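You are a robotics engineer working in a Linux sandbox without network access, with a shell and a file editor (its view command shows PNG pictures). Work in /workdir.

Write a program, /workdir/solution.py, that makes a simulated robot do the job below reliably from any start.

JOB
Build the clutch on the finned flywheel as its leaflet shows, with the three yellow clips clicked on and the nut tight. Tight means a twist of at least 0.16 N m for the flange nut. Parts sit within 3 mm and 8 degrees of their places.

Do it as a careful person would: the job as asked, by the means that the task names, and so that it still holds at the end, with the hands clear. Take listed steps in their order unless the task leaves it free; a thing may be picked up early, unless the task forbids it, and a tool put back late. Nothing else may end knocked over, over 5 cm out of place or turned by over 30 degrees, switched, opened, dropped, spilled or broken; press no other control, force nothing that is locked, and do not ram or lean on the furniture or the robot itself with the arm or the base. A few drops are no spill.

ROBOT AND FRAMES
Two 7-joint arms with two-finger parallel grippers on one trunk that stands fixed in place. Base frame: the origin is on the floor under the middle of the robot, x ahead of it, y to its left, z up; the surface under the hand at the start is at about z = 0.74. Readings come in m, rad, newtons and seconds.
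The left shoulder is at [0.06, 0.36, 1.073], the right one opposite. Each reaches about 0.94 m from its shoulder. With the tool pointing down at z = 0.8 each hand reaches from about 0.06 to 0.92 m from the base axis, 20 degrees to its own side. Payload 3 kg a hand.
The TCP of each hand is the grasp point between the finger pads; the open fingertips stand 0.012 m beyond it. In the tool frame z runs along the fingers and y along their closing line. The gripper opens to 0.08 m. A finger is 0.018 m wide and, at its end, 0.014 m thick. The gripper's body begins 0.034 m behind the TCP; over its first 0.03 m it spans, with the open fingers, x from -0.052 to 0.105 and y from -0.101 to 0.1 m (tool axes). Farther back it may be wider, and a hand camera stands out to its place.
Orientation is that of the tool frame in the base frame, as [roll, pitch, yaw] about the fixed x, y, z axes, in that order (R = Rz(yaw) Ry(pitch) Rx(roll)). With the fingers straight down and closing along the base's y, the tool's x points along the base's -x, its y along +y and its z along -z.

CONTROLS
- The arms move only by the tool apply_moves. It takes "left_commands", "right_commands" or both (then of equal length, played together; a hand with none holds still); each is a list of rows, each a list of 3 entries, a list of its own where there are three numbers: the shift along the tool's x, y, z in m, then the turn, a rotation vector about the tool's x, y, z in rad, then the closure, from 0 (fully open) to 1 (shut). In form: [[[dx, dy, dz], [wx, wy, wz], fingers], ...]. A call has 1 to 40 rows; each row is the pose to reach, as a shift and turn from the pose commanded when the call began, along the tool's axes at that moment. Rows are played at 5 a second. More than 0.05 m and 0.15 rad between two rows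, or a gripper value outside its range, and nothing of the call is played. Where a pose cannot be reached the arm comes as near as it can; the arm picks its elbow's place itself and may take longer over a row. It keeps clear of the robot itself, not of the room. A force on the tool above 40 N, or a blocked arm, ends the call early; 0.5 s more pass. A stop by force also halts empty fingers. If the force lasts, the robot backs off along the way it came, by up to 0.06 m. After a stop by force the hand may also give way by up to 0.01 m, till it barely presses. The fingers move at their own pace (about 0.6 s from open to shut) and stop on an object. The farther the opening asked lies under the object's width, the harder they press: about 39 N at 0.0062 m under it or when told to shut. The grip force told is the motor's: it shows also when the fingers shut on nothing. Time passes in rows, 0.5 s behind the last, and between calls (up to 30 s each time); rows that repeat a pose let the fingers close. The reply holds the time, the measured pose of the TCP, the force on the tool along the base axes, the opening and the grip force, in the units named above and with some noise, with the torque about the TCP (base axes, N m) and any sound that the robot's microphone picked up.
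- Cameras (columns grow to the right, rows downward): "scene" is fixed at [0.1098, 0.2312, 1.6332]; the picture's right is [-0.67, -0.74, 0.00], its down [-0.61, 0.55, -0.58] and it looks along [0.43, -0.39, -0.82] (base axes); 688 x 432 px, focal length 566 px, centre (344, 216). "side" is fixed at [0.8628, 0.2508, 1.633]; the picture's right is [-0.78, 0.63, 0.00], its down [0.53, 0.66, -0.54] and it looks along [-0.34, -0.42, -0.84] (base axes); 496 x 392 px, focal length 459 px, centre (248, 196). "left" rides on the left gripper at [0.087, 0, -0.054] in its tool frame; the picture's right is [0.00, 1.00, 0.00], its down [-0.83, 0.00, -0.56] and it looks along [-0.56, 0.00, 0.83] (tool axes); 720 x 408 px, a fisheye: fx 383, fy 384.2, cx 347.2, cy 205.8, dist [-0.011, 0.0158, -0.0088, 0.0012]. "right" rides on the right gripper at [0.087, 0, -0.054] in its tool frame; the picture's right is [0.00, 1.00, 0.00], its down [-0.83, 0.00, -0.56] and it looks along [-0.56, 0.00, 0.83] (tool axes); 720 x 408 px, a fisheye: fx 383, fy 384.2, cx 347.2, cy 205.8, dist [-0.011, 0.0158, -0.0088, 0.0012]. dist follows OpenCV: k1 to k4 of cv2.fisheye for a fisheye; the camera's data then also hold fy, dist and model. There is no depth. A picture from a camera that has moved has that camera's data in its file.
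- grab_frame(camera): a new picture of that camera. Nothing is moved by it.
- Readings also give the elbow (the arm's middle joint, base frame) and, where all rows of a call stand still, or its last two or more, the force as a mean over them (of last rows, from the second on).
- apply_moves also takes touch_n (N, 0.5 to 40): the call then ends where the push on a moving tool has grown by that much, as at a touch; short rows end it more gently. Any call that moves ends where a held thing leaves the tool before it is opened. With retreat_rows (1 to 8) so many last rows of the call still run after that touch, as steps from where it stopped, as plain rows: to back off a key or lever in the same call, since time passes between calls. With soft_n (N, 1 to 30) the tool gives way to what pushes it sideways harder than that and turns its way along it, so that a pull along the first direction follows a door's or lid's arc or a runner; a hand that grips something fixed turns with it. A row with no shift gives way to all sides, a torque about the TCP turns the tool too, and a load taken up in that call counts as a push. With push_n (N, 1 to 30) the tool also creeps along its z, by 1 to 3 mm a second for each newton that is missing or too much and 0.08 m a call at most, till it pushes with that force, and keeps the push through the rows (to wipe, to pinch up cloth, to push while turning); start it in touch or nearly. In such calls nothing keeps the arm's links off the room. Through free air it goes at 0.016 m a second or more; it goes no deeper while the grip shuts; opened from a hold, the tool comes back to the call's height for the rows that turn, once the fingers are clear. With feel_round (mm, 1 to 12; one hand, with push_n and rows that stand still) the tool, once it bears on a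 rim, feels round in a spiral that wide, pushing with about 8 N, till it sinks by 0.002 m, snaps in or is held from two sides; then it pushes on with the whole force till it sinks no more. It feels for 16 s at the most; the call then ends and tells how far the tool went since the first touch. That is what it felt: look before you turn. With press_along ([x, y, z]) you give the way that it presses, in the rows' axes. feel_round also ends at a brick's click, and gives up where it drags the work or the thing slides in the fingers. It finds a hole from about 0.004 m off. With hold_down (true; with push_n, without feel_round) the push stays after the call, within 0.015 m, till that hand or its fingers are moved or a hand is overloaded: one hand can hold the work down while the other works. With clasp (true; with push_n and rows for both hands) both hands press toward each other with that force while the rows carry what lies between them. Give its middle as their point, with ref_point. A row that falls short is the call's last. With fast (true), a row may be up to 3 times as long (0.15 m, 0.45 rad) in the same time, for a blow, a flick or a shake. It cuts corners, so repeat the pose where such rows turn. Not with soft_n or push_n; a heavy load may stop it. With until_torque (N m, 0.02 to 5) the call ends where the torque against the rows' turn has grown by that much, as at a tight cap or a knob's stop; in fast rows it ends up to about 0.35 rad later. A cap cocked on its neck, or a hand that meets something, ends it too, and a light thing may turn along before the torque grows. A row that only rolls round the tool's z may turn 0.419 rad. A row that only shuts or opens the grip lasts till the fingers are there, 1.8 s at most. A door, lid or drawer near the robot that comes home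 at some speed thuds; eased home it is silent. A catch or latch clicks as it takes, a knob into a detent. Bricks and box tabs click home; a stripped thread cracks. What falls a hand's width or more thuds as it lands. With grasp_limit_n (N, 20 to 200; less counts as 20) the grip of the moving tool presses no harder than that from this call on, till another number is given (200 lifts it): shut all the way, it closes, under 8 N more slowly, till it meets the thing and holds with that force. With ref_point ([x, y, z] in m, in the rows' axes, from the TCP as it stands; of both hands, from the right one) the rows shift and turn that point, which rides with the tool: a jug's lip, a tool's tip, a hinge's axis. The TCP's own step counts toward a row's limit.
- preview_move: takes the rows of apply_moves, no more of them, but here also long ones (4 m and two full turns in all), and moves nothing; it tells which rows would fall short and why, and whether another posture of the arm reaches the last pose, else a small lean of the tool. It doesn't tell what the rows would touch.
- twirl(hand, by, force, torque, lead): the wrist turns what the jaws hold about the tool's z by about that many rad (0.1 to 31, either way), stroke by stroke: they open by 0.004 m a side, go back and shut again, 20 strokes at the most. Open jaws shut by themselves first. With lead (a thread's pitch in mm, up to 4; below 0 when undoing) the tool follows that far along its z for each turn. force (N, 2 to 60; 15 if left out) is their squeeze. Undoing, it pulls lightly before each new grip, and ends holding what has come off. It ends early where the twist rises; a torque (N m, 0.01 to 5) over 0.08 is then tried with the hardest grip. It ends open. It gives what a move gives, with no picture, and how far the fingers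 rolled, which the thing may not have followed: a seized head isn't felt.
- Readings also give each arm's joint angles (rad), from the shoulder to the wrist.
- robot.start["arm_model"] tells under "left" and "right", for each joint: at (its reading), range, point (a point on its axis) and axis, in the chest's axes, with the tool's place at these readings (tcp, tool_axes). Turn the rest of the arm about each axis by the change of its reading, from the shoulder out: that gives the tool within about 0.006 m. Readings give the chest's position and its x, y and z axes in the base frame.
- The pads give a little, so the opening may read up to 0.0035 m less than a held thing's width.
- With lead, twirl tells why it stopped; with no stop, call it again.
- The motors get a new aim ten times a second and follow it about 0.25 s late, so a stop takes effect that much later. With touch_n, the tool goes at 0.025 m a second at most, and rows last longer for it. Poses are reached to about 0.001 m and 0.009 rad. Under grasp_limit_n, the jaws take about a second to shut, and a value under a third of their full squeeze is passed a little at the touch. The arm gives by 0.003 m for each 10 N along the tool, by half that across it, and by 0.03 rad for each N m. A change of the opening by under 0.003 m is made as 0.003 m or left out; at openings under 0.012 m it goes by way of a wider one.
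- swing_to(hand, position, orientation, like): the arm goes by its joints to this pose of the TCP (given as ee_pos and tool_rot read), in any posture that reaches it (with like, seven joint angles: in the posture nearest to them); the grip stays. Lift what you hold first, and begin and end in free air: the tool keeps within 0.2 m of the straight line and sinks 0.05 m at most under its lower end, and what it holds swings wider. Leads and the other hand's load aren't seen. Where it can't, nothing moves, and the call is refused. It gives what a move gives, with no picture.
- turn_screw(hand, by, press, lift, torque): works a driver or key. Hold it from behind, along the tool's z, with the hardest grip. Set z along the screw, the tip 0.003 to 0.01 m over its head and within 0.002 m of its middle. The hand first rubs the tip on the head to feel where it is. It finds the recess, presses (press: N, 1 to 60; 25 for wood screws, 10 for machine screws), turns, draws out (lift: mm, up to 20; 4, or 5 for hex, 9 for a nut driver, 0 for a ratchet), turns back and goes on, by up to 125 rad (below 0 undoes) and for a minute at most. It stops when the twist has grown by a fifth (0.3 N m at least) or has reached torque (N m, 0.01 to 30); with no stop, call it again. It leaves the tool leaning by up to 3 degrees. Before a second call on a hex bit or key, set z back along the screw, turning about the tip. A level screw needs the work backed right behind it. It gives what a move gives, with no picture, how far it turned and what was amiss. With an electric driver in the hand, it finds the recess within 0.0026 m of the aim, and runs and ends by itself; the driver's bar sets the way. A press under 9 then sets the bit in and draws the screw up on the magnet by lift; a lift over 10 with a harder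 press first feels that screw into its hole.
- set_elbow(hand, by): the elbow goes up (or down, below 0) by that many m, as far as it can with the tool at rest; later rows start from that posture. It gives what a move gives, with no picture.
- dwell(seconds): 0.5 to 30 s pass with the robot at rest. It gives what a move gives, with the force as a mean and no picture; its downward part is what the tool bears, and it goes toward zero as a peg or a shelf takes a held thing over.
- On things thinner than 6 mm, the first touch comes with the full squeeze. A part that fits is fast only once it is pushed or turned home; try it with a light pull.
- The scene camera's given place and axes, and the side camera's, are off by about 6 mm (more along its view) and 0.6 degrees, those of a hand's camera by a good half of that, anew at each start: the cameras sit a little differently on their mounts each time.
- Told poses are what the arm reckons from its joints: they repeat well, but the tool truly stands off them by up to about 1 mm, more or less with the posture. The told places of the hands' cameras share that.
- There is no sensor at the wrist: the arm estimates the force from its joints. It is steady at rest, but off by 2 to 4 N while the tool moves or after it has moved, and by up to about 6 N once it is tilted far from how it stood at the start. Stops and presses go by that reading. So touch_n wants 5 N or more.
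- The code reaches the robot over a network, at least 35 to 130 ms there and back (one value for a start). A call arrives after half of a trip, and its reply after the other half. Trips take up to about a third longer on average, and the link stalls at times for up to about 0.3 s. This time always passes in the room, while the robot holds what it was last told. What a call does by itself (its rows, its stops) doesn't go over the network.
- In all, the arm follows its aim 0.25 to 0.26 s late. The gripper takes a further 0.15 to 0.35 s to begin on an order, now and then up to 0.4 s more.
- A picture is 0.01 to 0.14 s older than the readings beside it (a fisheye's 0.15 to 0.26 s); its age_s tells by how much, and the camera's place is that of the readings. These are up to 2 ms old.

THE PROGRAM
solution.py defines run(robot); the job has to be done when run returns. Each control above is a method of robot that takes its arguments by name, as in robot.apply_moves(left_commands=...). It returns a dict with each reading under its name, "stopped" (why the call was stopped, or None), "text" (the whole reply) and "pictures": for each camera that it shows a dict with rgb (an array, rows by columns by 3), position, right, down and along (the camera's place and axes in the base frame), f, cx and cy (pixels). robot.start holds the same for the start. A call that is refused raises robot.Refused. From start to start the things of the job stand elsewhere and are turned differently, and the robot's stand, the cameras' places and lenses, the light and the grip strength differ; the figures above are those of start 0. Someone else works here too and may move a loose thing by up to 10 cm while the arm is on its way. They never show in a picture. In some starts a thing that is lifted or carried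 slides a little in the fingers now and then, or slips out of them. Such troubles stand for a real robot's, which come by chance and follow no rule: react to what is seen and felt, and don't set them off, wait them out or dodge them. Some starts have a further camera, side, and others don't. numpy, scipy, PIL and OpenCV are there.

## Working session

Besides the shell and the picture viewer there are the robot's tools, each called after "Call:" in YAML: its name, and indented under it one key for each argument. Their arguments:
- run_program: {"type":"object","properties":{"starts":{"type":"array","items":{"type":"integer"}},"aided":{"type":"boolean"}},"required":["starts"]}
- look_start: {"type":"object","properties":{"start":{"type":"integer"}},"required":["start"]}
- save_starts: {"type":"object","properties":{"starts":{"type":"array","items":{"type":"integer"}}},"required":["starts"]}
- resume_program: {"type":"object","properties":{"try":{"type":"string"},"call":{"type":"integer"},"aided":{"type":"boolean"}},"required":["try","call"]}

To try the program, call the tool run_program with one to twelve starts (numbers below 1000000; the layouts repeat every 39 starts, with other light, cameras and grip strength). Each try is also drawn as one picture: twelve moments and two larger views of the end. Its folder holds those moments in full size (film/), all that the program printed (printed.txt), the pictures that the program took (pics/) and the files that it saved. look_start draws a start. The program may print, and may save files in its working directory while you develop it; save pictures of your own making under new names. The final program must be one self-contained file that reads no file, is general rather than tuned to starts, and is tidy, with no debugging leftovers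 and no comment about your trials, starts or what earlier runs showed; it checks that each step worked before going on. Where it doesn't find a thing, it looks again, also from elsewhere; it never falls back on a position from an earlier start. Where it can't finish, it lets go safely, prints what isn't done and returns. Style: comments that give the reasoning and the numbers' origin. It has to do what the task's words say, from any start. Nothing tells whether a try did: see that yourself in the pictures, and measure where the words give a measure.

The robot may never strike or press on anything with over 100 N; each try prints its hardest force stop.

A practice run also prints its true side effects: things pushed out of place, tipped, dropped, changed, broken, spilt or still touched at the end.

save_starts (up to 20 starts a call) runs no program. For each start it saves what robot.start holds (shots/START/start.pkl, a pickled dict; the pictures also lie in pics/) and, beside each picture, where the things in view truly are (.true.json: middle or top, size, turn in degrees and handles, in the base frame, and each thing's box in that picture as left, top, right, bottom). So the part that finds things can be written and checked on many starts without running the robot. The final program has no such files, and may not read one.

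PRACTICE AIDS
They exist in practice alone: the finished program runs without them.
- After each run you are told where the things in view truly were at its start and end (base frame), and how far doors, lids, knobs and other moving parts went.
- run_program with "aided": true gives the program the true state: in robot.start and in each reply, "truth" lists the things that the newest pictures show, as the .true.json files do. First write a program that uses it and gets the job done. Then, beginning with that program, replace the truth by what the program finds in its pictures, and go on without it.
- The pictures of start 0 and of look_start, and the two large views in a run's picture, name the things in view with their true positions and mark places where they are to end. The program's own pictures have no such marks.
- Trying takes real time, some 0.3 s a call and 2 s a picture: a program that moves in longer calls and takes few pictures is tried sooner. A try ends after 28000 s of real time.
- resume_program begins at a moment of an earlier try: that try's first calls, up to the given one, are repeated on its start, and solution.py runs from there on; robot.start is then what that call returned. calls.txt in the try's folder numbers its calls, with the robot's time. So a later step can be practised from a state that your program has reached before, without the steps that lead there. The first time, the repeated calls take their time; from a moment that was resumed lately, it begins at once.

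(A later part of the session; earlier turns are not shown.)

```bash
cd /workdir && cat src/50_bench.py
```

```text
# ---------------------------------------------------------------------------
# What stands where
# ---------------------------------------------------------------------------

TABLE = 0.74            # about; measured more closely at the flywheel
CELL = 5 * MM           # of the map of heights
TALL = 0.45             # height given to a wall: above the wrist at any work pose
KIT = {DRUM: 1, BUSH: 1, SHOE: 3, NUT: 1, CLIP: 3, SHIM: 3}


class Part:
    """A shape and where it was last measured to be."""

    def __init__(self, shape, pose):
        self.shape, self.pose = shape, pose
        self.axis = UP          # where its axis pointed when a hand last let go of it

    @property
    def middle(self):
        return self.pose(self.shape.middle)

    @property
    def yaw(self):
        return self.pose.yaw if self.shape.period and not self.fallen else 0.0

    @property
    def fallen(self):
        """Whether it has fallen over, or leans on something at least as high as the rack's base."""
        return self.pose.tilt > min(UPRIGHT, 2.5 * MM / self.shape.radius)

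    def rims(self):
        return np.vstack(corners(self.shape, self.pose))

    def hide_in(self, view):
        for points in corners(self.shape, self.pose):
            view.cover(points)


def on_table(shape):
    """The doubt in the pose of a part whose height is known."""
    return spread(3, 0.1, 0, 0.05 * bool(shape.period))


def share_coloured(view, points, colour):
    """The share of these points that the picture shows in this colour; hidden ones count half."""
    pixels = view.project(points)
    return view.tinted(pixels, colour).sum() / ((len(points) + view.shows(pixels).sum()) / 2)


def coloured(view, shape, pose):
    """Whether the part's top shows its colour; glare or a neighbour may take half of it."""
    return share_coloured(view, pose(shape.skin), shape.colour) > 0.45


def believed(view, shape, pose, least, behind=None):
    """Whether the part is there. Glare can wash a colour out, so a very good match is believed without it."""
    return match([view], shape, pose, behind) > (least if coloured(view, shape, pose) else 0.85)


def find(views, shape, level):
    """The likeliest poses of a part in pictures from on high, best first."""
    seen = []
    for view in views:
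        # From 0.3 m up, the picture is sharp enough within 0.24 m of this point.
        ahead = view.camera.pos + 0.13 * heading(bearing(view.camera.axes[:, 2]))
        for score, pose in search(view, shape, np.append(ahead[:2], level), 0.24, max(MM, shape.radius / 30), 10):
            pose = fit([view], shape, pose, spread(2, turn=0.05), (3, 2, 2))
            # The leaflet shows the same parts, but not with wood round them. The drum may have the flywheel under it.
            around = arc(shape.radius / MM + (22 if shape is DRUM else 8), 0)[:, :3] + pose(shape.middle)
            if coloured(view, shape, pose) and share_coloured(view, around, WOOD) > 0.2:
                seen.append((score * match([view], shape, pose), pose))
    # A part scores 0.6 or more, a shim 0.5 and a laden flywheel 0.35; things that only look like them, less.
    poses, least = [], {SHIM: 0.38, DISC: 0.3}.get(shape, 0.52)
    for merit, pose in sorted(seen, key=lambda s: -s[0]):
        if merit > least and all(apart(pose(shape.middle), p(shape.middle)) > max(shape.radius, 0.014) for p in poses):
            poses.append(pose)
    return poses


def stand_clip(views, place):
    """The pose of a clip that stands here on one of its ends. Its outline is the same either way; the bore tells."""
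    bore = moved(arc(4.1, CLIP_TOP), Pose(place))
    bore_up = np.mean([~np.isnan(view.misses(bore, 3)[0]) for view in views]) > 0.6
    return Pose(place) @ CLIP_FLIPPED if bore_up else Pose(place)


def odd_spots(views, centre, half, cell, known):
    """Places where something of a part's size, but none of the known parts, hides the wood; nearest first.

    A bright part mirrors the wood in its lower faces. So several heights are tried, and one picture in four may differ.
    """
    offsets = np.arange(-half, half, cell)
    grid, odd = centre + np.stack(np.meshgrid(offsets, offsets, 0), axis=-1)[:, :, 0], False
    for height in (4, 11, 18):
        shown = wood = 0
        for view in views:
            pixels = view.project(grid + height * MM * UP)
            shown, wood = shown + view.shows(pixels), wood + view.wooden(pixels)
        odd |= (shown > 1) & (wood <= shown / 4)
    for part in known:
        odd &= np.linalg.norm((grid - part.middle)[..., :2], axis=2) > part.shape.radius * (part.shape is not RACK)
    labels, count = ndimage.label(odd)
    patches = [grid[labels == i + 1] for i in range(count)]
    # A shim on its edge hides 25 square mm, the drum 5300.
    spots = [patch.mean(axis=0) for patch in patches if 15 < len(patch) * (cell / MM) ** 2 < 8000]
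    return sorted(spots, key=lambda spot: apart(spot, centre))


def find_any_way(views, shape, spot):
    """The part as it lies at this spot, whichever way up, and how well it fits."""
    # Upright, leaning on something, on either side (a flange tips it to 1.85 rad) or on its head.
    # The drum is too broad to turn over in so short a fall.
    tilts = {SHIM: (0, 0.5, 1.0, 1.5), DRUM: (0, 0.25, 0.5, 1.0, 1.57)}.get(shape, (0, 0.6, 1.57, 1.85, np.pi, -1.57))
    # The spot may be off by a third of the part's radius, and a mm is about 3 px.
    size = max(shape.radius / MM, 14)
    poses, reaches = [], [reach for reach in (40, 24, 14, 9, 5, 3, 2) if reach <= size]
    for tilt in tilts:
        for yaw in np.arange(24 if shape.period or 0 < tilt < np.pi else 1) * TURN / 24:
            # The shoe is tilted about its length; for the other parts one axis is as good as another.
            part = Part(shape, Pose(axes=spin(yaw * UP) @ spin(tilt * heading(SHOE_TURN + np.pi / 2))))
            low, high = part.rims().min(axis=0), part.rims().max(axis=0)
            start = Pose(spot - (low + high * (1, 1, 0)) / (2, 2, 1), part.pose.axes)
            poses.append(fit(views, shape, start, spread(0.3 * size, 1.5, 0.12, 0.15), reaches))
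    pose = max(poses, key=lambda p: evidence(views, shape, p))
    inside = np.vstack([0.75 * rims + 0.25 * rims.mean(axis=0) for rims in corners(shape, pose)])
    # Wood in deep shade comes close to bronze.
    merit = match(views, shape, pose) * any(share_coloured(view, inside, shape.colour) > 0.4
                                            > share_coloured(view, inside, SHADED_WOOD) for view in views)
    foot = np.append(pose(shape.middle + shape.height / 2 * UP)[:2], spot[2])
    if shape is CLIP and abs(pose.axes[2, 2]) > 0.95:
        pose = stand_clip(views, foot)
    elif pose.tilt < UPRIGHT and abs(pose.pos[2] - spot[2]) < 2 * MM:
        pose = Pose.flat(foot, pose.yaw * bool(shape.period)) @ Pose(-shape.middle)
    return Part(shape, pose), merit


def find_rack(views, near):
    """Wood on wood shows faintly, and one side of a rib passes for the other; so all places along it are tried."""
    starts = [fit(views, RACK, pose, on_table(RACK))
              for view in views for _, pose in search(view, RACK, near, 0.075, 0.7 * MM, 2)]
    poses = sorted((start @ Pose((x * MM, 0, 0)) for start in starts for x in range(-58, 59, 2)),
                   key=lambda p: -match(views, RACK, p))[:8]
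    pose = likeliest(views, RACK, [fit(views, RACK, p, on_table(RACK)) for p in poses])
    if pose is None or match(views, RACK, pose) < 0.35:
        raise Trouble("the shims' rack is not to be seen")
    return Part(RACK, pose)


class Bench:
    """The table with the kit on it, and whatever else stands in the hands' way."""

    def __init__(self):
        self.level = TABLE
        self.flywheel, self.rack, self.loose = None, None, []
        self.seated = []                    # (shape, pose on the flywheel)
        self.pending = None                 # the same for a part that is not yet known to be home
        self.spots = []                     # places where something unknown has come to lie
        self.first_spots = []               # those where something lay when the kit was still complete
        self.ghosts = []                    # (shape, place) where a closer look showed no such part
        self.top = None                     # the table top, less what stands on it and is not of the kit
        self.mishaps = []                   # (hand, position, yaw) of grips that failed
        self.fixtures = np.zeros((0, 3))    # points on the walls, the leaflet and other people's things
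        self.bare = np.zeros((0, 3))        # points well inside the table top

    def parts(self):
        return [part for part in [self.flywheel, self.rack] + self.loose if part]

    def obstacles(self, *but):
        return np.vstack([self.fixtures] + [part.rims() for part in self.parts() if part not in but])

    def count_seated(self, shape):
        return sum(s is shape for s, _ in self.seated)

    def missing(self, shape):
        return self.count_seated(shape) + sum(part.shape is shape for part in self.loose) < KIT[shape]

    def on_top(self, point):
        """Whether a point lies on the table top, as that was mapped with the kit complete."""
        return self.top is None or self.top.query(point[:2])[0] < 6 * MM

    def note(self, seated=None, pending=None):
        """Keep the flywheel's shape up to date with what is on it."""
        self.seated += [seated] * bool(seated)
        self.pending = pending
        self.flywheel.shape = assembly(self.seated, pending)

    def add(self, part):
        """Take in a part that was so far mapped as something unknown."""
        self.loose.append(part)
        # The map blurs a part by some 20 mm. What is far higher than any part stays, as it must be a wall.
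        close = spatial.KDTree(part.rims()[:, :2]).query(self.fixtures[:, :2])[0] < 0.025
        self.fixtures = self.fixtures[~close | (self.fixtures[:, 2] > self.level + 0.07)]

    def over_rack(self, points):
        """Whether any of these points lies within the rack's outline."""
        return bool(self.rack) and (abs(self.rack.pose.inverse()(points)[..., :2]) < (0.062, 0.014)).all(axis=-1).any()

    def racked(self, part):
        return part.shape is SHIM and self.over_rack(part.middle)

    def off_rib(self, point):
        """How far along the rack a point lies from the middle of the nearest rib, in mm."""
        return min((self.rack.pose.inverse()(point)[0] / MM - rib for rib in RIBS), key=abs)

    def find_rest(self, views, shim):
        """How a shim lies: flat on the table, the rack or a rib, or leaning on a rib at 35 degrees."""
        poses = []
        for height, tilt in ((0, 0), (RACK_TOP, 0), (RIB_TOP, 0), (10.5, 0.6), (10.5, -0.6)):
            centre = np.append(shim.middle[:2], self.level + height * MM)
            for _, pose in search(views[0], SHIM, centre, 0.015, 0.4 * MM, 2):
                pose = Pose(pose.pos, spin(tilt * self.rack.pose.axes[:, 1]))
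                poses.append(fit(views, SHIM, pose, spread(3, 0.5, 0.1 * bool(tilt))))
                poses[-1].pos[2] = centre[2]
        return max(poses, key=lambda p: match(views, SHIM, fit(views, SHIM, p, spread(1, 1))), default=shim.pose)

    def find_flywheel(self, views):
        """Its rim gives its place, and its pins or the parts on them its turn."""
        places = [pose.pos for pose in find(views, DISC, self.level) if self.on_top(pose.pos)][:2]
        if self.count_seated(BUSH):
            # The drum hides much of the flywheel, and is then the better mark.
            places += [pose.pos - DRUM_SEAT * MM * UP for pose in find(views, DRUM, self.level + DRUM_SEAT * MM)[:1]]
        if not places:
            raise Trouble("the flywheel is not to be seen")

        def nearest(place):
            return sorted(views, key=lambda view: apart(view.tool.pos, place))[:3]

        place = max(places, key=lambda p: sum(match([view], DISC, fit([view], DISC, Pose(p), spread(1)))
                                              for view in nearest(p)))
        whole = assembly(self.seated, self.pending)
        return Part(whole, self.choose_third(nearest(place), turn_to_match(nearest(place), whole, Pose(place))))

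    def choose_third(self, views, pose):
        """The flywheel's thirds look alike. Parts that only some of them bear tell them apart, else its last turn."""
        def merit(pose):
            seen = [believed(view, shape, fit([view], shape, pose @ seat, spread(1.5, turn=0.05)), 0.5)
                    for shape, seat in self.seated if self.count_seated(shape) < KIT[shape] for view in views]
            return sum(seen), -abs(wrap(pose.yaw - (self.flywheel or pose).yaw))

        return max((Pose.flat(pose.pos, pose.yaw + third) for third in THIRDS), key=merit)

    def take_in(self, views):
        """Find all parts anew. Each is then left out of the pictures, lest a hole in it pass for a small part."""
        self.flywheel, self.loose = self.find_flywheel(views), []
        for view in views:
            self.flywheel.hide_in(view)
        for shape in filter(self.missing, KIT):
            # A shim lies up to 15 mm above the table; it is sought at a height in between.
            for pose in find(views, shape, self.level + 11 * MM * (shape is SHIM)):
                part = Part(shape, pose)
                ghost = any(s is shape and apart(place, part.middle) < 0.008 for s, place in self.ghosts)
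                if self.missing(shape) and self.on_top(part.middle) and not ghost:
                    self.loose.append(part)
                    for view in views:
                        part.hide_in(view)
        # This square holds all that a survey pictures.
        spots = odd_spots(views, np.array([0.65, -0.12, self.level]), 0.55, 2.5 * MM, self.parts())
        self.spots = [spot for spot in spots
                      if self.on_top(spot) and all(apart(spot, first) > 0.012 for first in self.first_spots)]
        self.map_out(views)

    def map_out(self, views):
        """Map the heights: a point in the air is free if some picture shows the table behind it."""
        grid = np.stack(np.meshgrid(np.arange(0.25, 1.15, CELL), np.arange(-0.8, 0.65, CELL), self.level,
                                    indexing="ij"), axis=-1)[:, :, 0]
        height = np.full(grid.shape[:2], TALL)
        for view in views:
            wood = abs(view.colour() - WOOD[0]) < WOOD[1]
            wood = cv2.erode(wood.astype(np.uint8) & view.clear, np.ones((3, 3), np.uint8))
            for rise in np.arange(0, 0.13, 0.01):
                free = view.sample(wood, view.project(grid + rise * UP), cv2.INTER_NEAREST) > 0
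                height[free] = np.minimum(height[free], rise)
        for part in self.parts():       # these are known more closely by their shapes
            height[np.linalg.norm((grid - part.middle)[..., :2], axis=2) < part.shape.radius + 0.02] = 0
        height[(height < 0.015) & (ndimage.grey_opening(height, 3) == 0)] = 0       # specks in the grain
        # The table top is the largest level patch. Where it ends to either side, a wall is assumed.
        patches = ndimage.label(ndimage.binary_opening(height == 0, np.ones((5, 5))))[0]
        top = patches == np.bincount(patches[patches > 0]).argmax()
        height[:, ~top.any(axis=0)] = TALL
        for j in np.flatnonzero(top.any(axis=0)):
            first, last = np.flatnonzero(top[:, j])[[0, -1]]
            # On the robot's side the table just ends. On the far side the leaflet leans back at 61 degrees.
            height[:first, j] = 0
            height[last:, j] = np.minimum(1.8 * (grid[last:, j, 0] - grid[last, j, 0]), TALL)
        # Only the tops and the steep faces are kept, as points 15 mm apart. Places to put things keep 50 mm from them.
        foot = ndimage.minimum_filter(height, 3)
        self.fixtures = np.vstack([(grid + (height - drop)[..., None] * UP)[(height - drop > foot) & (height > 0)]
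                                   for drop in np.arange(0, TALL, 0.015)])
        self.bare = grid[::2, ::2][ndimage.binary_erosion(top, iterations=10)[::2, ::2]]
        if self.top is None and not any(map(self.missing, KIT)):
            self.top, self.first_spots = spatial.KDTree(grid[top][:, :2]), self.spots
```

```bash
cd /workdir && cat src/60_plan.py
```

```text
# ---------------------------------------------------------------------------
# Choosing grips and places
# ---------------------------------------------------------------------------

ALL_ROUND = np.arange(24) * TURN / 24
# Leaning gains reach, or room at a wall. With the fingertips 2 mm over the table, the gripper's
# body stays 5 mm clear of it at the one end of this range, and the camera at the other.
LEANS = (-0.8, -0.7, -0.6, -0.45, -0.3, -0.15, 0.0, 0.15, 0.3, 0.4)

# A shoe is held end to end, from its pivot boss to the far corner of its lining:
# only there do the fingers fit in between its neighbours on the flywheel.
SHOE_GRIP = (20.6, 17.05, 5.5)

# The places on the flywheel, in the leaflet's order. A clip that has clicked covers the top 5.8 mm of its pivot.
# The leaflet's view from above shows the drum's holes 30 degrees from the pivots. The nut bears on the bush.
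SEATS = {
    SHIM: [Pose(np.append(p, DISC_TOP) * MM) for p in PIVOTS],
    SHOE: [Pose.flat((DISC_TOP + SHIM_THICK) * MM * UP, a) for a in THIRDS],
    CLIP: [Pose(np.append(p, 33.8) * MM) for p in PIVOTS],
    BUSH: [Pose(COLLAR_TOP * MM * UP)],
    DRUM: [Pose.flat(DRUM_SEAT * MM * UP, TURN / 12)],
    NUT: [Pose((COLLAR_TOP + BUSH_TOP) * MM * UP)],
}


class Hold:
    """A way to hold a part, in its own frame and in mm.

    point    where the middle between the fingertips goes
    turns    the tool's yaws that it allows
    opening  of the jaws on their way down
    width    of the part between them
    feel     the fingertips first touch what the part lies on
    final    the part can go onto the flywheel when held so
    cost     what counts against it, on the scale of effort
    rights   the change of the tool's lean that would bring a fallen part upright
    """

    def __init__(self, point, turns, opening, width, feel=False, final=True, cost=0, rights=0.0):
        self.point, self.opening, self.width = np.array(point) * MM, opening * MM, width * MM
        self.turns, self.feel, self.final, self.cost, self.rights = turns, feel, final, cost, rights


def closing_along(way):
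    """The two yaws of the tool at which the jaws close along this direction."""
    return bearing(way) + np.array([0.5, -0.5]) * np.pi


def fallen_holds(bench, part):
    """The jaws close along a level line across the part, so that a change of lean rolls it toward upright."""
    shape, axis = part.shape, part.pose.axes[:, 2]
    # Where each part is taken, and its width there.
    centre, width = {SHIM: ((0, 0, 0.8), 16.8), SHOE: (SHOE_GRIP, 51.5), CLIP: ((0, 0, 4.3), 13.7),
                     BUSH: ((0, 0, 10), 27.7), DRUM: ((0, 0, 34), 34), NUT: ((0, 0, 4), 26.9)}[shape]
    # The fingertips go 7 mm lower, so that it lies well between the pads, but stay off the table.
    point = part.pose.axes @ centre
    point[2] = max(point[2] - 7, (bench.level - part.pose.pos[2]) / MM + 1.5)
    if shape is SHOE:
        yaws = closing_along(part.pose.axes @ heading(SHOE_TURN + np.pi / 2))
    else:
        yaws = ALL_ROUND if part.pose.tilt > 2.9 else bearing(axis) + np.array([0, np.pi])
    # A part on its head is always rolled away from the camera. The last quarter of the way it falls by itself.
    return [Hold(point, [yaw], width + 10, width, final=False,
                 rights=0.72 * (wrap(np.arctan2(axis @ heading(yaw), axis[2]) + 0.25) - 0.25)) for yaw in yaws]


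def rough_holds(bench, part):
    """Any way in which the jaws get round a part to below its middle, just to move it to where there is more room."""
    rims, ways = (part.rims() - part.pose.pos) @ spin(part.yaw * UP) / MM, []
    centre, floor = rims.mean(axis=0), (bench.level - part.pose.pos[2]) / MM + 1.5
    for turn, aside, depth in product(ALL_ROUND[:12], (0, -5.5, 5.5, -8, 8), (5, 1)):
        along, across, _ = ((rims - centre) @ spin(turn * UP)).T
        low, high = np.sort(across[abs(along - aside) < 12])[[0, -1]]       # a finger's width and 3 mm to each side
        point = centre + spin(turn * UP) @ (aside, (low + high) / 2, -depth)
        # The narrower the part is between the jaws, the less it turns as they close.
        if point[2] > floor - 1 and high - low + 8 < WIDE / MM:
            ways.append(Hold(point, [turn, turn + np.pi], high - low + 8, high - low, final=False,
                             cost=0.4 * (high - low + abs(aside) - depth)))
    return ways


def rack_holds(bench, shim):
    """A shim that leans on a rib cannot go straight onto its pin; it is first laid flat on the table.

    The rack is 26 mm wide, so fingertips that are to stand on it open to only 20 mm.
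    """
    ends, off, flat = bench.rack.yaw + np.array([0, np.pi]), bench.off_rib(shim.middle), shim.pose.tilt < 0.1
    if flat and abs(off) < 7:
        # Where it overhangs its rib on both sides, the fingertips can go below it and close along the rack.
        return ([Hold((0, 0, -2), ends + np.pi / 2, 24, 16.8)] * bool(abs(off) < 2)
                + [Hold((0, 0, 0), ends, 20, 16.8, feel=True, cost=2)])
    # Between the ribs the jaws close across the rack, 1.5 mm clear of the nearest rib.
    shift = np.sign(off) * max(15.5 - abs(off), 0) * heading(bench.rack.yaw)
    return [Hold(shift, ends, 20, 16.8, feel=True) if flat else Hold(shift - 2 * UP, ends, 22, 16.8, final=False)]


def holds(bench, part):
    """The heights keep the gripper's body, 46 mm above the fingertips, off the stud once a part is seated."""
    if part is bench.flywheel:
        # It is held by its shaft, or by the stud once the bush covers that.
        if bench.count_seated(BUSH):
            return [Hold((0, 0, 63), ALL_ROUND, 24, 8)]
        return [Hold((0, 0, 44), ALL_ROUND, 26, 11.8)]
    if bench.racked(part):
        return rack_holds(bench, part)
    if part.fallen:
        return fallen_holds(bench, part)
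    return {
        SHIM: [Hold((0, 0, 0), ALL_ROUND, 24, 16.8, feel=True)],
        # Just to fetch it, a shoe may also be held across its curve, best in the middle.
        SHOE: [Hold(SHOE_GRIP, SHOE_TURN + np.array([0, np.pi]), 60, 51.5)]
        + [Hold(26.4 * heading(a) + 4 * UP, closing_along(heading(a)), 34, 21.8, final=False, cost=3 * abs(a - 0.8))
           for a in (0.4, 0.6, 0.8, 1.0, 1.2)],
        # As a clip snaps on, the hand lunges; the pads then slide on it and take the blow before they reach the shoe.
        CLIP: [Hold((0, 0, 3.5), ALL_ROUND, 24, 13.7)],
        BUSH: [Hold((0, 0, 18), ALL_ROUND, 36, 21.5)],
        # The drum would swivel between the pads when pushed; fingertips on its web keep it level.
        DRUM: [Hold((0, 0, DRUM_WEB), ALL_ROUND, 44, 34, feel=True)],
        NUT: [Hold((0, 0, 5), np.pi / 2 + np.arange(6) * TURN / 6, 34, 19),
              Hold((0, 0, 5), ALL_ROUND, 34, 20.5, final=False, cost=1.5)],      # off its flats
    }[part.shape]


def effort(hand, obstacles, pos, yaw, lean, opening):
    """How ill a pose suits the hand; without end if it is out of reach or leaves under 3 mm of room.

    Hardly any room counts 3, as do the steepest leans and the longest reach. The wrist's turn only breaks ties.
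    """
    stretch = hand.stretch(pos, yaw, lean)
    if stretch > REACH + 0.017 * bool(lean):        # a leaning hand only fetches, for which it needs no fine feel
        return np.inf
    if lean and hand.stretch(back_to(HOVER, pos, yaw, lean), yaw, lean) > REACH:
        return np.inf
    room = hand.room(obstacles, tool_pose(pos, yaw, lean), opening)
    if room < 3 * MM:
        return np.inf
    return (3 * (1 - room / 0.03) ** 2 + 4 * abs(lean) + 15 * max(lean - 0.3, 0)
            + 3 * (max(stretch - 0.67, 0) / 0.04) ** 2 + 0.1 * abs(yaw - bearing(pos - hand.shoulder)))


class Grip:
    """A hold as one hand takes it.

    aside is how far from the middle of the pads the part is taken. With a sweep of 1 or -1 the jaws go
    down wide open, with one finger beside the part; as they close, that finger pushes it to their middle.
    """

    def __init__(self, hand, hold, turn, lean, aside=0.0, sweep=0):
        self.hand, self.hold, self.turn, self.lean, self.aside, self.sweep = hand, hold, turn, lean, aside, sweep
        self.opening = WIDE if sweep else hold.opening
        self.last_lean = np.clip(lean + hold.rights, LEANS[0], LEANS[-1])      # the lean at which it is put down

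    def stance(self, part):
        """Position, yaw and lean of the tool."""
        tips = Pose.flat(part.pose.pos, part.yaw)(self.hold.point)
        yaw = self.hand.wound(part.yaw + self.turn, tips)
        # A leaning finger takes the part 4 mm from its low corner, which stays at the hold's height.
        # A part that is to be rolled is taken nearer the middle, as the other corner will be the low one.
        inset = (8 if self.hold.rights else 4) * MM
        pad = ((9 * MM - inset) * np.sign(self.lean) + self.aside, self.sweep * (WIDE - self.hold.opening) / 2, TIP)
        return tips + inset * abs(np.sin(self.lean)) * UP - tool_axes(yaw, self.lean) @ pad, yaw, self.lean


def grips(bench, part, hands, leans=(0.0,), sweeps=(0,), rough=False, without=None):
    """All grips that are possible where the part lies, as (effort, grip), best first. The first hand is preferred."""
    racked = bench.racked(part) and not rough       # those holds allow for the rack by themselves
    obstacles = bench.obstacles(part, without, bench.rack if racked else None)
    # A part that is narrower than a finger and touches something else can only be taken by the pads' edge.
    asides = (0, 5.5 * MM, -5.5 * MM) if part.shape in (SHIM, CLIP) and not (racked or rough) else (0,)

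    def rate(grip):
        pos, yaw, lean = grip.stance(part)
        # A grip like one that has failed is tried again only if the others are much worse.
        failed = sum(hand is grip.hand and apart(pos, p) < 0.02 and abs(yaw - y) < 0.6 for hand, p, y in bench.mishaps)
        cost = grip.hold.cost + 2 * failed + 2.5 * bool(grip.aside) + 0.3 * hands.index(grip.hand)
        if grip.hold.rights:        # above all it should roll the part as far as is wanted
            cost += 25 * abs(lean + grip.hold.rights - grip.last_lean) + 5 * abs(grip.last_lean)
        return cost + effort(grip.hand, obstacles, pos, yaw, lean, grip.opening), grip

    tries = [Grip(hand, hold, turn, lean, aside, sweep) for hold in (rough_holds if rough else holds)(bench, part)
             for hand, turn, lean, aside, sweep in product(hands, hold.turns, leans, asides, sweeps)
             if not (lean and aside)]
    return sorted((pair for pair in map(rate, tries) if pair[0] < np.inf), key=lambda pair: pair[0])


def fetching_grip(bench, part, hands, without=None):
    """The best grip, upright or leaning, with which to move a part; None if there is none."""
    # Sweeping keeps the gripper's broad body some 25 mm farther off a wall. A rough hold is the last resort.
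    may_sweep = part.shape in (SHOE, CLIP, BUSH, NUT) and not part.fallen
    for leans, sweeps, rough in ([(LEANS, (0,), False)] + [(LEANS, (1, -1), False)] * may_sweep
                                 + [(LEANS[::2], (0,), True)]):
        for _, grip in grips(bench, part, hands, leans, sweeps, rough, without):
            if grip.hand.can_descend(*grip.stance(part)):
                return grip


def viewpoints(bench, hand, place):
    """Up to three stances from which the hand's camera sees a place, each from another side.

    Each lean has its own distance, which keeps the place near the middle of the picture.
    """
    tries = [(place + 0.11 * UP - back * heading(yaw), hand.wound(yaw, place), lean)
             for yaw in ALL_ROUND for back, lean in ((0, 0.0), (-0.03, -0.3), (0.07, 0.3))]
    rated = [(effort(hand, bench.fixtures, *stance, WIDE), stance) for stance in tries]
    stances = []
    for cost, stance in sorted(rated, key=lambda pair: pair[0]):
        another_side = all(abs(wrap(stance[1] - other[1])) > 1.2 for other in stances)
        if cost < np.inf and another_side and hand.can_descend(*stance):
            stances.append(stance)
    return sorted(stances[:3], key=lambda stance: stance[1])


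def in_the_way(bench, part, hands):
    """The neighbour that keeps the hands from a part, if there is one."""
    if not fetching_grip(bench, part, hands):
        for other in sorted([bench.flywheel] + bench.loose, key=lambda p: apart(p.middle, part.middle))[1:4]:
            if fetching_grip(bench, part, hands, other):
                return other


def seat_yaw(bench, shape, seat, grip):
    """The best yaw of the tool over a seat, as (effort, yaw)."""
    hand, target = grip.hand, bench.flywheel.pose @ seat
    ahead = bearing(target.pos - hand.shoulder)
    if shape is SHOE:
        # With the camera outside the ring of pins, the shaft hides nothing.
        tries = [(0.3 * (grip.turn == SHOE_TURN), target.yaw + grip.turn)]
    elif shape in (SHIM, CLIP):
        inward = bearing(bench.flywheel.middle - target.pos)
        tries = [(abs(off), inward + off) for off in (0, 0.3, -0.3, 0.6, -0.6)]
    elif shape is DRUM:
        tries = [(0, ahead + wrap(target.yaw + grip.turn - ahead, DRUM.period))]
    elif shape is NUT:
        tries = [(0, hand.mid_yaw(target.pos) + STROKE / 2)]        # wound back for its first stroke
    else:
        tries = [(0, ahead)]
    tries = [(cost, hand.wound(yaw, target.pos)) for cost, yaw in tries]
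    return min((cost if hand.stretch(target.pos + 0.045 * UP, yaw) < np.inf else np.inf, yaw) for cost, yaw in tries)


def free_seats(bench, shape):
    taken = [seat(shape.middle) for other, seat in bench.seated if other is shape]
    return [seat for seat in SEATS[shape] if all(apart(seat(shape.middle), place) > 0.01 for place in taken)]


def straight_on(bench, part, hand):
    """The best (grip, seat) with which this hand takes the part right onto the flywheel, or None."""
    def rate(grip, seat):
        """A long turn on the way counts against it, as that can only be made high up."""
        cost, yaw = seat_yaw(bench, part.shape, seat, grip)
        return cost + 0.25 * abs(yaw - grip.stance(part)[1])

    plans = [(cost + rate(grip, seat), grip, seat) for cost, grip in grips(bench, part, [hand])
             if grip.hold.final for seat in free_seats(bench, part.shape)]
    best = min(plans, key=lambda plan: plan[0], default=[np.inf])
    return best[1:] if best[0] < np.inf else None


def low_way(bench, hand, pos, yaw, lean):
    """Stances that take the hand's load to above pos, 10 mm over what is in the way; None if there is no room.

    The way leads round the flywheel. A part that slips then falls a short way, and beside the work.
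    """
    load, shape = hand.load, hand.load.part.shape
    track = np.linspace(hand.pos, pos, 400) * (1, 1, 0)
    if load.part is not bench.flywheel:
        off = track - bench.flywheel.middle * (1, 1, 0)
        radii = np.linalg.norm(off, axis=1)
        track += off * np.maximum(min(radii[0], radii[-1], beside_flywheel(shape)) / radii - 1, 0)[:, None]
    lengths = np.append(0, np.cumsum(np.linalg.norm(np.diff(track, axis=0), axis=1)))
    shares = hand.shares(lengths[-1], yaw, lean, 0.02)
    points = np.array([np.interp(shares * lengths[-1], lengths, column) for column in track.T]).T
    stances = list(zip(points, hand.yaw + shares * (yaw - hand.yaw), hand.lean + shares * (lean - hand.lean)))
    obstacles = bench.obstacles(load.part)
    # The hand keeps 8 mm of room, or what it has at the ends of the way. Above 0.2 m a swing does as well.
    enough = min([8 * MM] + [hand.room(bench.fixtures, tool, hand.opening) - MM
                             for tool in (hand.pose, tool_pose(pos, yaw, lean))])
    for point, *attitude in stances:
        axes = tool_axes(*attitude)
        centre = point + axes @ load.held(shape.middle)
        below = np.linalg.norm((obstacles - centre)[:, :2], axis=1) < shape.radius + 0.015
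        point[2] = obstacles[below, 2].max(initial=bench.level) + 0.01 + load.hang(attitude[1])
        while hand.room(obstacles, Pose(point, axes), hand.opening) < enough and point[2] < bench.level + 0.2:
            point[2] += 5 * MM
        if point[2] >= bench.level + 0.2 or hand.stretch(point, *attitude) > REACH + 5 * MM or enough < 2 * MM:
            return None
    # Each row also clears what its neighbours have to. There is no dip on the way, and no climb of over 15 mm a row.
    heights = ndimage.maximum_filter1d(points[:, 2], 3)
    heights = np.minimum(np.maximum.accumulate(heights), np.maximum.accumulate(heights[::-1])[::-1])
    heights[[0, -1]] = np.maximum(heights[[0, -1]], (hand.pos[2], pos[2]))
    rows = np.arange(len(heights))
    points[:, 2] = (heights - 0.015 * abs(rows - rows[:, None])).max(axis=1)
    # In the posture that this leaves it in, the arm has to get down to pos and up again.
    poses = [tool_pose(*stance) for stance in stances] + descent(pos, yaw, lean)[::-1]
    return stances if hand.can_follow(hand.joints, poses) else None


def beside_flywheel(shape):
    """The distance from the flywheel's middle at which a part would fall 10 mm clear of it."""
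    return DISC.radius + shape.radius + 0.01


def can_work(bench, hand, place):
    """Whether the hand can stand upright over any pin, turned any way, with the flywheel at this place."""
    pos = place + 0.042 * UP        # the TCP is lowest when it seats a shoe
    return (hand.stretch(pos, hand.mid_yaw(pos)) < REACH - 0.035
            and all(hand.room(bench.fixtures, tool_pose(pos - RING * MM * heading(yaw), yaw), WIDE) > 8 * MM
                    for yaw in ALL_ROUND[::2]))


def free_places(bench, part, near):
    """Places on the bare table for this part, those with room all round and near the given point first."""
    others = bench.obstacles(part)
    room = spatial.KDTree(others[:, :2]).query(bench.bare[:, :2])[0] - part.shape.radius
    # Room for the open fingers, or for the camera beside a fallen part that may have to be rolled once more.
    # The flywheel is held from above.
    ample = 0.025 if part is bench.flywheel else 0.13 if part.fallen else 0.045
    cost = np.linalg.norm((bench.bare - near)[:, :2], axis=1) + 8 * np.maximum(ample - room, 0)
    return [np.append(bench.bare[i, :2], bench.level) for i in np.argsort(cost) if room[i] > 0.012]
```

```bash
cd /workdir && cat src/10_base.py src/20_shapes.py
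```

```text
"""Builds the clutch on the finned flywheel, in its leaflet's order: shims, shoes, clips, bush, drum, nut.

The pins leave the parts about half a millimetre of play, and the cameras' told places are several millimetres
off. So all seeing is done with the hand cameras, which are first calibrated on the finger pads and the flywheel,
and parts are measured by fitting their known edges to the pictures.

A survey from above finds the kit and maps whatever else stands about. One hand then builds; parts that it cannot
take upright are first brought nearer, or rolled upright, by either hand. Each part is measured on the table, in
the fingers and over its pin, and is looked for on its seat before the next is taken. A step that fails raises
Trouble: the hands let go, the table is surveyed anew, and the job goes on from what is seated.
"""
from itertools import product

import cv2
import numpy as np
from scipy import fft, ndimage, spatial
from scipy.spatial.transform import Rotation

MM = 0.001
TURN = 2 * np.pi
UP = np.array([0.0, 0.0, 1.0])


class Trouble(Exception):
    """A step did not work out; the text says what was seen or felt."""


class Slid(Trouble):
    """A part is still in the fingers, but not as it was taken."""


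# ---------------------------------------------------------------------------
# Frames
# ---------------------------------------------------------------------------

def spin(vector):
    """The matrix of a rotation vector."""
    return Rotation.from_rotvec(vector).as_matrix()


def heading(angle):
    """The level unit vector at this angle from the x axis; bearing is its inverse."""
    return np.array([np.cos(angle), np.sin(angle), 0.0])


def bearing(vector):
    return np.arctan2(vector[1], vector[0])


def wrap(angle, period=TURN):
    return (angle + period / 2) % period - period / 2


def apart(a, b):
    """Distance between two points as seen from above."""
    return np.hypot(a[0] - b[0], a[1] - b[1])


class Pose:
    """A frame's place and axes. Called on points, it takes them from that frame into the outer one."""

    def __init__(self, pos=(0, 0, 0), axes=np.eye(3)):
        self.pos = np.array(pos, float)
        self.axes = axes

    @classmethod
    def flat(cls, pos, yaw=0.0):
        return cls(pos, spin(yaw * UP))

    def __call__(self, points):
        return np.asarray(points, float) @ self.axes.T + self.pos

    def __matmul__(self, other):
        return Pose(self(other.pos), self.axes @ other.axes)

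    def inverse(self):
        return Pose(-self.pos @ self.axes, self.axes.T)

    def nudged(self, step):
        """Shifted by step[:3] and turned about its own origin by step[3:]."""
        return Pose(self.pos + step[:3], spin(step[3:]) @ self.axes)

    @property
    def yaw(self):
        return bearing(self.axes[:, 0])

    @property
    def tilt(self):
        return np.arccos(np.clip(self.axes[2, 2], -1, 1))


def tool_axes(yaw, lean=0.0):
    """Fingers down. At yaw 0 the camera is on the robot's side and looks ahead.

    A lean turns the tool about its closing line; above 0 it lowers the camera.
    """
    return spin(yaw * UP) @ spin([0, -lean, 0]) @ np.diag([-1.0, 1.0, -1.0])


def tool_pose(pos, yaw, lean=0.0):
    """The tool's pose at a stance, which is its position, yaw and lean."""
    return Pose(pos, tool_axes(yaw, lean))


def back_to(height, pos, yaw, lean):
    """The point at this height on the tool's axis."""
    axis = tool_axes(yaw, lean)[:, 2]
    return pos + axis * (height - pos[2]) / axis[2]


# ---------------------------------------------------------------------------
# The parts. Sizes are in mm, measured in calibrated pictures of the kit; a
# part's origin is in the middle of its underside.
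# ---------------------------------------------------------------------------

RING = 25.35            # radius on which the flywheel's pins stand
GUIDE = 1.257           # from a pivot pin anticlockwise to its shoe's guide pin
DISC_TOP = 20.0         # this and the following: heights above the flywheel's underside
PIVOT_TOP = 39.6
COLLAR_TOP = 30.0
SHAFT_TOP = 60.0
STUD_TOP = 72.5
DRUM_SEAT = 22.0
THIRDS = np.arange(3) * TURN / 3

# Colours on a scale where white is 0 and the table 1 (see View.colour), each with the leeway for shade and glare.
WOOD_CHROMA = 0.25 + 0.28j
WOOD = (1.05, 0.33)
SHADED_WOOD = (1.48 + 0.15j, 0.27)
GREY = (0.2, 0.45)
COPPER = (2.05 - 0.15j, 0.73)
BRONZE = (1.8 + 0.8j, 0.7)
YELLOW = (2.4 + 1.4j, 1.2)


def arc(radius, z, start=0.0, end=TURN, at=(0, 0), count=None):
    """Points on a level circle, each with the direction in which the edge runs."""
    count = count or int(np.clip(radius * abs(end - start) / 1.5, 8, 60))
    a = start + (np.arange(count) + 0.5) * (end - start) / count
    c, s, o = np.cos(a), np.sin(a), np.zeros(count)
    return np.c_[(at[0] + radius * c) * MM, (at[1] + radius * s) * MM, o + z * MM, -s, c, o]


def line(a, b, count=5):
    """The same for a straight edge. Its ends are left out, as other edges meet it there."""
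    a, b = np.array(a, float), np.array(b, float)
    along = (b - a) / np.linalg.norm(b - a)
    points = a + np.linspace(0.15, 0.85, count)[:, None] * (b - a)
    return np.c_[points * MM, np.tile(along, (count, 1))]


def polygon(corners, z, count=5):
    return np.vstack([line((*a[:2], z), (*b[:2], z), count)
                      for a, b in zip(corners, np.roll(corners, 1, axis=0))])


def facing(eye, at=(0, 0)):
    """The bearing of the eye (in m) from a point (in mm)."""
    return bearing(eye[:2] / MM - np.asarray(at)[:2])


def near(eye, radius, z, at=(0, 0), half=1.3):
    """The stretch of a circle that is turned toward the eye."""
    a = facing(eye, at)
    return arc(radius, z, a - half, a + half, at)


def far(eye, radius, z, at=(0, 0), half=1.6):
    """The stretch that is turned away. Rims are chamfered, so it is often another circle that shows there."""
    a = facing(eye, at) + np.pi
    return arc(radius, z, a - half, a + half, at)


def flanks(eye, radius, low, high, at=(0, 0), count=5):
    """The two outlines of an upright cylinder."""
    half = np.arccos(min(1.0, radius / max(apart(eye / MM, at), 1e-6)))
    feet = [np.asarray(at)[:2] + radius * heading(facing(eye, at) + s * half)[:2] for s in (1, -1)]
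    return np.vstack([line((*foot, low), (*foot, high), count) for foot in feet])


def moved(edges, pose):
    return np.c_[pose(edges[:, :3]), edges[:, 3:] @ pose.axes.T]


class Shape:
    """What a part looks like.

    face     edges of its level top face, which look the same from everywhere
    sides    function of the eye: edges that shift with the point of view
    solids   upright cylinders (x, y, radius, low, high) that make up its bulk
    skin     points on its top where its colour shows
    colour   that colour and its leeway
    period   turn after which it looks the same; 0 for a round part
    under    further edges, which show when it lies on its side or on its head
    """

    def __init__(self, name, face, sides, solids, skin, colour, period=0.0, under=()):
        self.name, self.face, self.sides, self.period = name, np.vstack(face), sides, period
        self.skin, self.colour, self.under = skin[:, :3], colour, list(under)
        self.solids = np.array(solids, float) * MM
        self.height = self.solids[:, 4].max()
        self.middle = np.append(self.solids[:, :2].mean(axis=0), 0.0)
        self.radius = max(apart(s, self.middle) + s[2] for s in self.solids)

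    def edges(self, eye, every=False):
        """The edges for an eye at this place in the part's frame; with every, those underneath too."""
        return np.vstack(self.sides(eye) + self.under * bool(every))


def hidden(points, eye, solids):
    """Which of the points lie behind one of the cylinders."""
    ray = eye - points
    x, y, radius, low, high = solids.T[:, :, None]
    rise = np.where(abs(ray[:, 2]) < 1e-6, 1e-6, ray[:, 2])
    # The stretch of each ray that lies between a cylinder's ends, and how near it comes to the axis there.
    ends = np.sort([(low - points[:, 2]) / rise, (high - 0.3 * MM - points[:, 2]) / rise], axis=0)
    first, last = np.maximum(ends[0], 0), np.minimum(ends[1], 1)
    dx, dy = x - points[:, 0], y - points[:, 1]
    s = (dx * ray[:, 0] + dy * ray[:, 1]) / (ray[:, 0] ** 2 + ray[:, 1] ** 2 + 1e-12)
    s = np.clip(s, first, last)
    miss = np.hypot(dx - s * ray[:, 0], dy - s * ray[:, 1])
    # The 0.3 mm keep a cylinder from hiding its own outline.
    return ((first < last) & (miss < radius - 0.3 * MM)).any(axis=0)


PIVOTS = [RING * heading(a)[:2] for a in THIRDS]
GUIDES = [RING * heading(a + GUIDE)[:2] for a in THIRDS]


def disc_sides(eye):
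    return [far(eye, 50.5, 19.6, half=2.0), near(eye, 50.9, 18.9, half=1.0), near(eye, 51, 4.0, half=0.8)]


def flywheel_sides(eye):
    edges = disc_sides(eye) + [near(eye, 12.8, DISC_TOP), far(eye, 12.85, 29.55),
                               flanks(eye, 5.85, 36, 59, count=9), flanks(eye, 3.95, 63, 71)]
    for pivot, guide in zip(PIVOTS, GUIDES):
        edges += [flanks(eye, 3.9, 21, 38, pivot, 8), far(eye, 2.6, PIVOT_TOP, pivot, 1.0)[::2],
                  flanks(eye, 1.85, 23, 30, guide, 3)]
    return edges


# What shows of the flywheel whatever is on it: its rim, beside a bulk as large as the drum.
DISC = Shape("flywheel", [arc(50, 19.8)], disc_sides,
             [(0, 0, 50.8, 0, 19.0), (0, 0, 41, 20, 46)], arc(46, DISC_TOP), GREY)
FLYWHEEL = Shape(
    "flywheel", [DISC.face], flywheel_sides,
    [(0, 0, 50.8, 0, 19.0), (0, 0, 12.7, 20, 30), (0, 0, 5.9, 30, SHAFT_TOP), (0, 0, 4, 60, STUD_TOP)]
    + [(*p, 3.9, 20, 38.5) for p in PIVOTS] + [(*g, 1.9, 20, 31) for g in GUIDES],
    DISC.skin, GREY, TURN / 3)

SHIM_THICK = 1.5
SHIM = Shape(
    "shim", [arc(8.4, SHIM_THICK), arc(4.4, SHIM_THICK)],
    lambda eye: [far(eye, 8.4, SHIM_THICK, half=1.9), near(eye, 4.55, SHIM_THICK, half=1.7)],
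    [(0, 0, 8.4, 0, SHIM_THICK)], arc(6.4, SHIM_THICK), COPPER)

# The shims lie on the ribs of a wooden rack, or have slid off them. Its x axis runs along it.
RIBS, RIB_TOP, RACK_TOP = (-46, 0, 46), 15.0, 6.0
RACK_FACE = [polygon([(x - 5, -13), (x + 5, -13), (x + 5, 13), (x - 5, 13)], RIB_TOP) for x in RIBS]
RACK = Shape(
    "rack", RACK_FACE,
    lambda eye: RACK_FACE + [line((-60, s * 13, RACK_TOP), (60, s * 13, RACK_TOP), 24) for s in (1, -1)]
    + [line((s * 60, -13, RACK_TOP), (s * 60, 13, RACK_TOP), 8) for s in (1, -1)],
    [(x, y, 5, RACK_TOP, RIB_TOP) for x in RIBS for y in (-9, 0, 9)]
    + [(x, 0, 13, 0, RACK_TOP) for x in range(-48, 49, 12)],
    line((-60, 0, RACK_TOP), (60, 0, RACK_TOP), 24), (1.2, 0.5), np.pi)

# A shoe's origin is the centre of its curve, which comes to lie on the shaft.
SHOE_TOP = 11.8
SHOE_TURN = 0.558       # the direction square to its length
# Its two holes, the pivot's boss, the inner curve, the outer one with its lining, the blunt end, the white arrow.
SHOE_FACE = [
    arc(4.3, SHOE_TOP, at=PIVOTS[0]), arc(2.85, SHOE_TOP, at=GUIDES[0]),
    arc(8.55, SHOE_TOP, -3.0, 0.0, PIVOTS[0]), arc(16.4, SHOE_TOP, 0.05, 1.45),
    arc(34.0, SHOE_TOP - 0.2, 0.0, 1.45), arc(36.3, SHOE_TOP - 0.3, 0.3, 1.45),
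    line((*17 * heading(1.53)[:2], SHOE_TOP), (*34 * heading(1.53)[:2], SHOE_TOP), 8),
    polygon([(25.1, 14.3), (19.0, 10.8), (15.5, 20.3)], SHOE_TOP, 4)]
SHOE = Shape(
    "shoe", SHOE_FACE, lambda eye: SHOE_FACE,
    [(*PIVOTS[0], 8.4, 0, SHOE_TOP)]
    + [(*26.4 * heading(a)[:2], 9.7, 0, SHOE_TOP) for a in (0.35, 0.65, 0.95, 1.25)],
    arc(30.5, SHOE_TOP, 0.2, 1.4), GREY, TURN, [edges * (1, 1, 0, 1, 1, 1) for edges in SHOE_FACE[:-1]])

# A clip is a cap that is open at its lower end.
CLIP_TOP = 8.7
CLIP_FLIPPED = Pose(CLIP_TOP * MM * UP, spin((np.pi, 0, 0)))
CLIP = Shape(
    "clip", [arc(6.7, CLIP_TOP)],
    lambda eye: [far(eye, 6.55, 8.5, half=1.3), near(eye, 6.85, 0), flanks(eye, 6.85, 0, 8, count=4)],
    [(0, 0, 6.85, 0, CLIP_TOP)], arc(4, CLIP_TOP), YELLOW, under=[arc(6.85, 0), arc(6.55, 8.5), arc(4.1, 0)])

# The bush stands on its wider end.
BUSH_FLANGE, BUSH_TOP = 13.8, 32.0
BUSH = Shape(
    "bush", [arc(9.8, BUSH_TOP), arc(6.45, BUSH_TOP)],
    lambda eye: [far(eye, 9.5, BUSH_TOP), near(eye, 6.45, BUSH_TOP, half=1.5),
                 flanks(eye, 10.45, 15, 30, count=7), flanks(eye, 13.85, 0, 12), near(eye, 13.85, 0)],
    [(0, 0, 13.85, 0, BUSH_FLANGE), (0, 0, 10.45, BUSH_FLANGE, BUSH_TOP)], arc(8.2, BUSH_TOP), BRONZE,
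    under=[arc(13.85, 0), arc(6.45, 0), arc(13.85, BUSH_FLANGE), arc(9.8, BUSH_TOP)])

# The drum stands on its open side; its web has six holes round the hub.
DRUM_WEB, DRUM_TOP = 23.7, 39.1
DRUM_HOLES = [arc(5.4, DRUM_WEB, at=27.8 * heading(a), count=10) for a in np.arange(6) * TURN / 6]
DRUM = Shape(
    "drum", [arc(41.2, DRUM_WEB)] + DRUM_HOLES,
    lambda eye: [far(eye, 41.2, DRUM_WEB, half=1.8), near(eye, 41.3, 0.3, half=1.0), arc(16.8, DRUM_TOP),
                 near(eye, 11.2, DRUM_TOP, half=1.5)] + DRUM_HOLES,
    [(0, 0, 41.2, 0, DRUM_WEB), (0, 0, 16.8, DRUM_WEB, DRUM_TOP)], arc(37, DRUM_WEB), GREY, TURN / 6)

# The nut's x axis is square to a pair of its flats, 19 mm apart.
NUT_TOP = 14.0
NUT_FACE = [polygon([11.0 * heading((k + 0.5) * TURN / 6) for k in range(6)], NUT_TOP), arc(4.2, NUT_TOP)]
NUT = Shape(
    "nut", NUT_FACE,
    lambda eye: NUT_FACE + [arc(13.45, 2.6)],
    [(0, 0, 13.4, 0, 2.6), (0, 0, 10.4, 2.6, NUT_TOP)], arc(7, NUT_TOP), GREY, TURN / 6,
    [arc(13.45, 0), arc(4.2, 0)])


def assembly(seated, pending=None):
    """The flywheel with these (shape, seat) pairs on it, as one shape. A pending one only hides things."""
    def sides(eye):
        return flywheel_sides(eye) + [moved(shape.edges(seat.inverse()(eye)), seat) for shape, seat in seated]

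    solids = [FLYWHEEL.solids] + [
        np.c_[seat(shape.solids[:, :3] * (1, 1, 0))[:, :2], shape.solids[:, 2], shape.solids[:, 3:] + seat.pos[2]]
        for shape, seat in seated + [pending] * bool(pending)]
    whole = Shape("flywheel", [DISC.face], sides, np.vstack(solids) / MM, DISC.skin, GREY, TURN / 3)
    whole.middle, whole.radius = DISC.middle, DISC.radius
    return whole
```

```bash
cd /workdir && sed -i 's/^_g = lambda g, part: .*/_g = lambda g, part: "%s %s " % (part.shape.name, ps(part.pose)) + ("%s yaw %.2f lean %.2f feel %d" % (g.hand.side, g.stance(part)[1], g.lean, g.hold.feel) if g else "no grip")/' dev/trace.py && ls runs | tail -9 && grep -v "route ->\|look ->\| \. [lr] " runs/066_start188/log.txt | grep -n "INJECT\|PRINT\|study\|any_way\|truth new" | cut -c1-190 | head -60
```

```text
065_start173
066_start182
066_start183
066_start184
066_start185
066_start186
066_start187
066_start188
066_start189
91: 177   209   PRINT INJECT shoe rack [600.  97.]
92: 180   213  PRINT Setback 1: the shoe has left the fingers.
139: 286   350    study ['shoe'] [602.6 105.5]
140: 297   368       any_way shoe [602.1 105.6] [618.8 112.2  -1.9] y167.4 t0.39 merit 0.45 m0.45
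141: 297   368    study -> None
142: 297   368  PRINT Setback 2: the shoe is not where it was.
152: 406   496    study ['shoe'] [602.5 105.9]
153: 417   528       any_way shoe [602.1 105.4] [619.2 112.   -1.4] y168.0 t0.40 merit 0.51 m0.51
154: 417   528    study -> shoe [619.2 112.   -1.4] y168.0 t0.40 ax [0.22 0.32 0.92] 
160: 422   543    study ['shoe'] [598.8 102.6]
161: 433   561       any_way shoe [602.5 105.3] [619.3 112.1  -1.7] y167.7 t0.39 merit 0.48 m0.48
162: 433   561       any_way shoe [598.8 102.6] [619.6 108.2  -6. ] y168.9 t0.41 merit 0.42 m0.42
163: 433   561    study -> None
164: 433   561  PRINT Setback 3: the shoe is not where it was.
174: 542   695    study ['shoe'] [603.3 105.7]
175: 553   727       any_way shoe [602.2 105.5] [619.5 112.8  -1. ] y168.5 t0.36 merit 0.49 m0.49
176: 553   727    study -> None
177: 553   727    study ['shoe'] [ 964.2 -513.3]
178: 553   727    study -> None
179: 553   727    study ['shoe'] [695.  417.5]
180: 563   746       any_way shoe [679.8 414.2] [674.3 410.3  35.4] y130.5 t2.02 merit 0.00 m0.46
181: 563   746       any_way shoe [669.4 480.5] [660.4 511.3 -13. ] y-18.5 t2.33 merit 0.00 m0.55
182: 563   746       any_way shoe [695.  417.5] [687.2 415.1 -14.5] y80.6 t1.68 merit 0.00 m0.42
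183: 563   746    study -> None
184: 563   746    study ['shoe'] [664.5 425.5]
185: 575   779       any_way shoe [679.9 414.7] [676.9 410.   36.5] y137.7 t1.99 merit 0.00 m0.46
186: 575   779       any_way shoe [661.5 484.9] [662.9 476.9  24.7] y156.2 t2.28 merit 0.00 m0.55
187: 575   779       any_way shoe [664.5 425.5] [661.6 418.3  36.5] y-101.6 t1.66 merit 0.00 m0.36
188: 575   779    study -> None
206: 606   836  PRINT Setback 4: a shoe was not to be seen on the table.
218: 650   898    study ['shoe'] [602.8 105.7]
219: 661   916       any_way shoe [602.3 105.4] [618.8 111.8  -2.2] y167.3 t0.41 merit 0.50 m0.50
220: 661   916    study -> shoe [618.8 111.8  -2.2] y167.3 t0.41 ax [0.24 0.32 0.92] 
223: 667   933  PRINT Setback 5: the shoe is not where it was.
235: 712   994    study ['shoe'] [602.7 105.7]
236: 723  1012       any_way shoe [602.2 105.6] [619.3 112.5  -1.8] y167.6 t0.36 merit 0.44 m0.44
237: 723  1012    study -> None
238: 723  1012  PRINT Setback 6: the shoe is not where it was.
248: 832  1139    study ['shoe'] [570.  337.5]
249: 843  1170       any_way shoe [595.7 352.9] [603.3 351.4  30.4] y-177.1 t1.89 merit 0.00 m0.27
250: 843  1170       any_way shoe [596.  281.8] [611.2 293.   20. ] y-108.4 t3.00 merit 0.00 m0.27
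251: 843  1170       any_way shoe [570.  337.5] [570.  348.5 -10.7] y56.0 t1.67 merit 0.00 m0.22
252: 843  1170    study -> None
253: 843  1170    study ['shoe'] [602.2 105.9]
254: 853  1195       any_way shoe [602.3 105.4] [619.3 112.3  -1.7] y167.7 t0.37 merit 0.48 m0.48
255: 853  1195    study -> None
256: 853  1195    study ['shoe'] [664.5 425.5]
257: 869  1230       any_way shoe [680.6 415.3] [687.3 416.2  40. ] y-48.7 t1.90 merit 0.00 m0.48
258: 869  1230       any_way shoe [661.8 484.5] [650.2 480.7 -11.6] y-171.5 t1.49 merit 0.00 m0.52
259: 869  1230       any_way shoe [664.5 425.5] [668.5 401.   12. ] y113.4 t2.99 merit 0.00 m0.39
260: 869  1230    study -> None
261: 869  1230    study ['shoe'] [690.5 425.5]
262: 881  1260       any_way shoe [679.7 414.9] [679.  405.   -9.9] y159.8 t1.81 merit 0.00 m0.44
263: 881  1260       any_way shoe [682.4 392.8] [682.  400.7  33.5] y-29.3 t1.87 merit 0.00 m0.51
264: 881  1260       any_way shoe [690.5 425.5] [696.1 403.6  -0.3] y85.4 t0.00 merit 0.00 m0.35
265: 881  1260    study -> None
283: 912  1316  PRINT Setback 7: a shoe was not to be seen on the table.
295: 956  1378    study ['shoe'] [602.9 105.5]
296: 967  1397       any_way shoe [602.4 105.4] [619.3 112.5  -1.8] y167.6 t0.36 merit 0.44 m0.44
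297: 967  1397    study -> None
```

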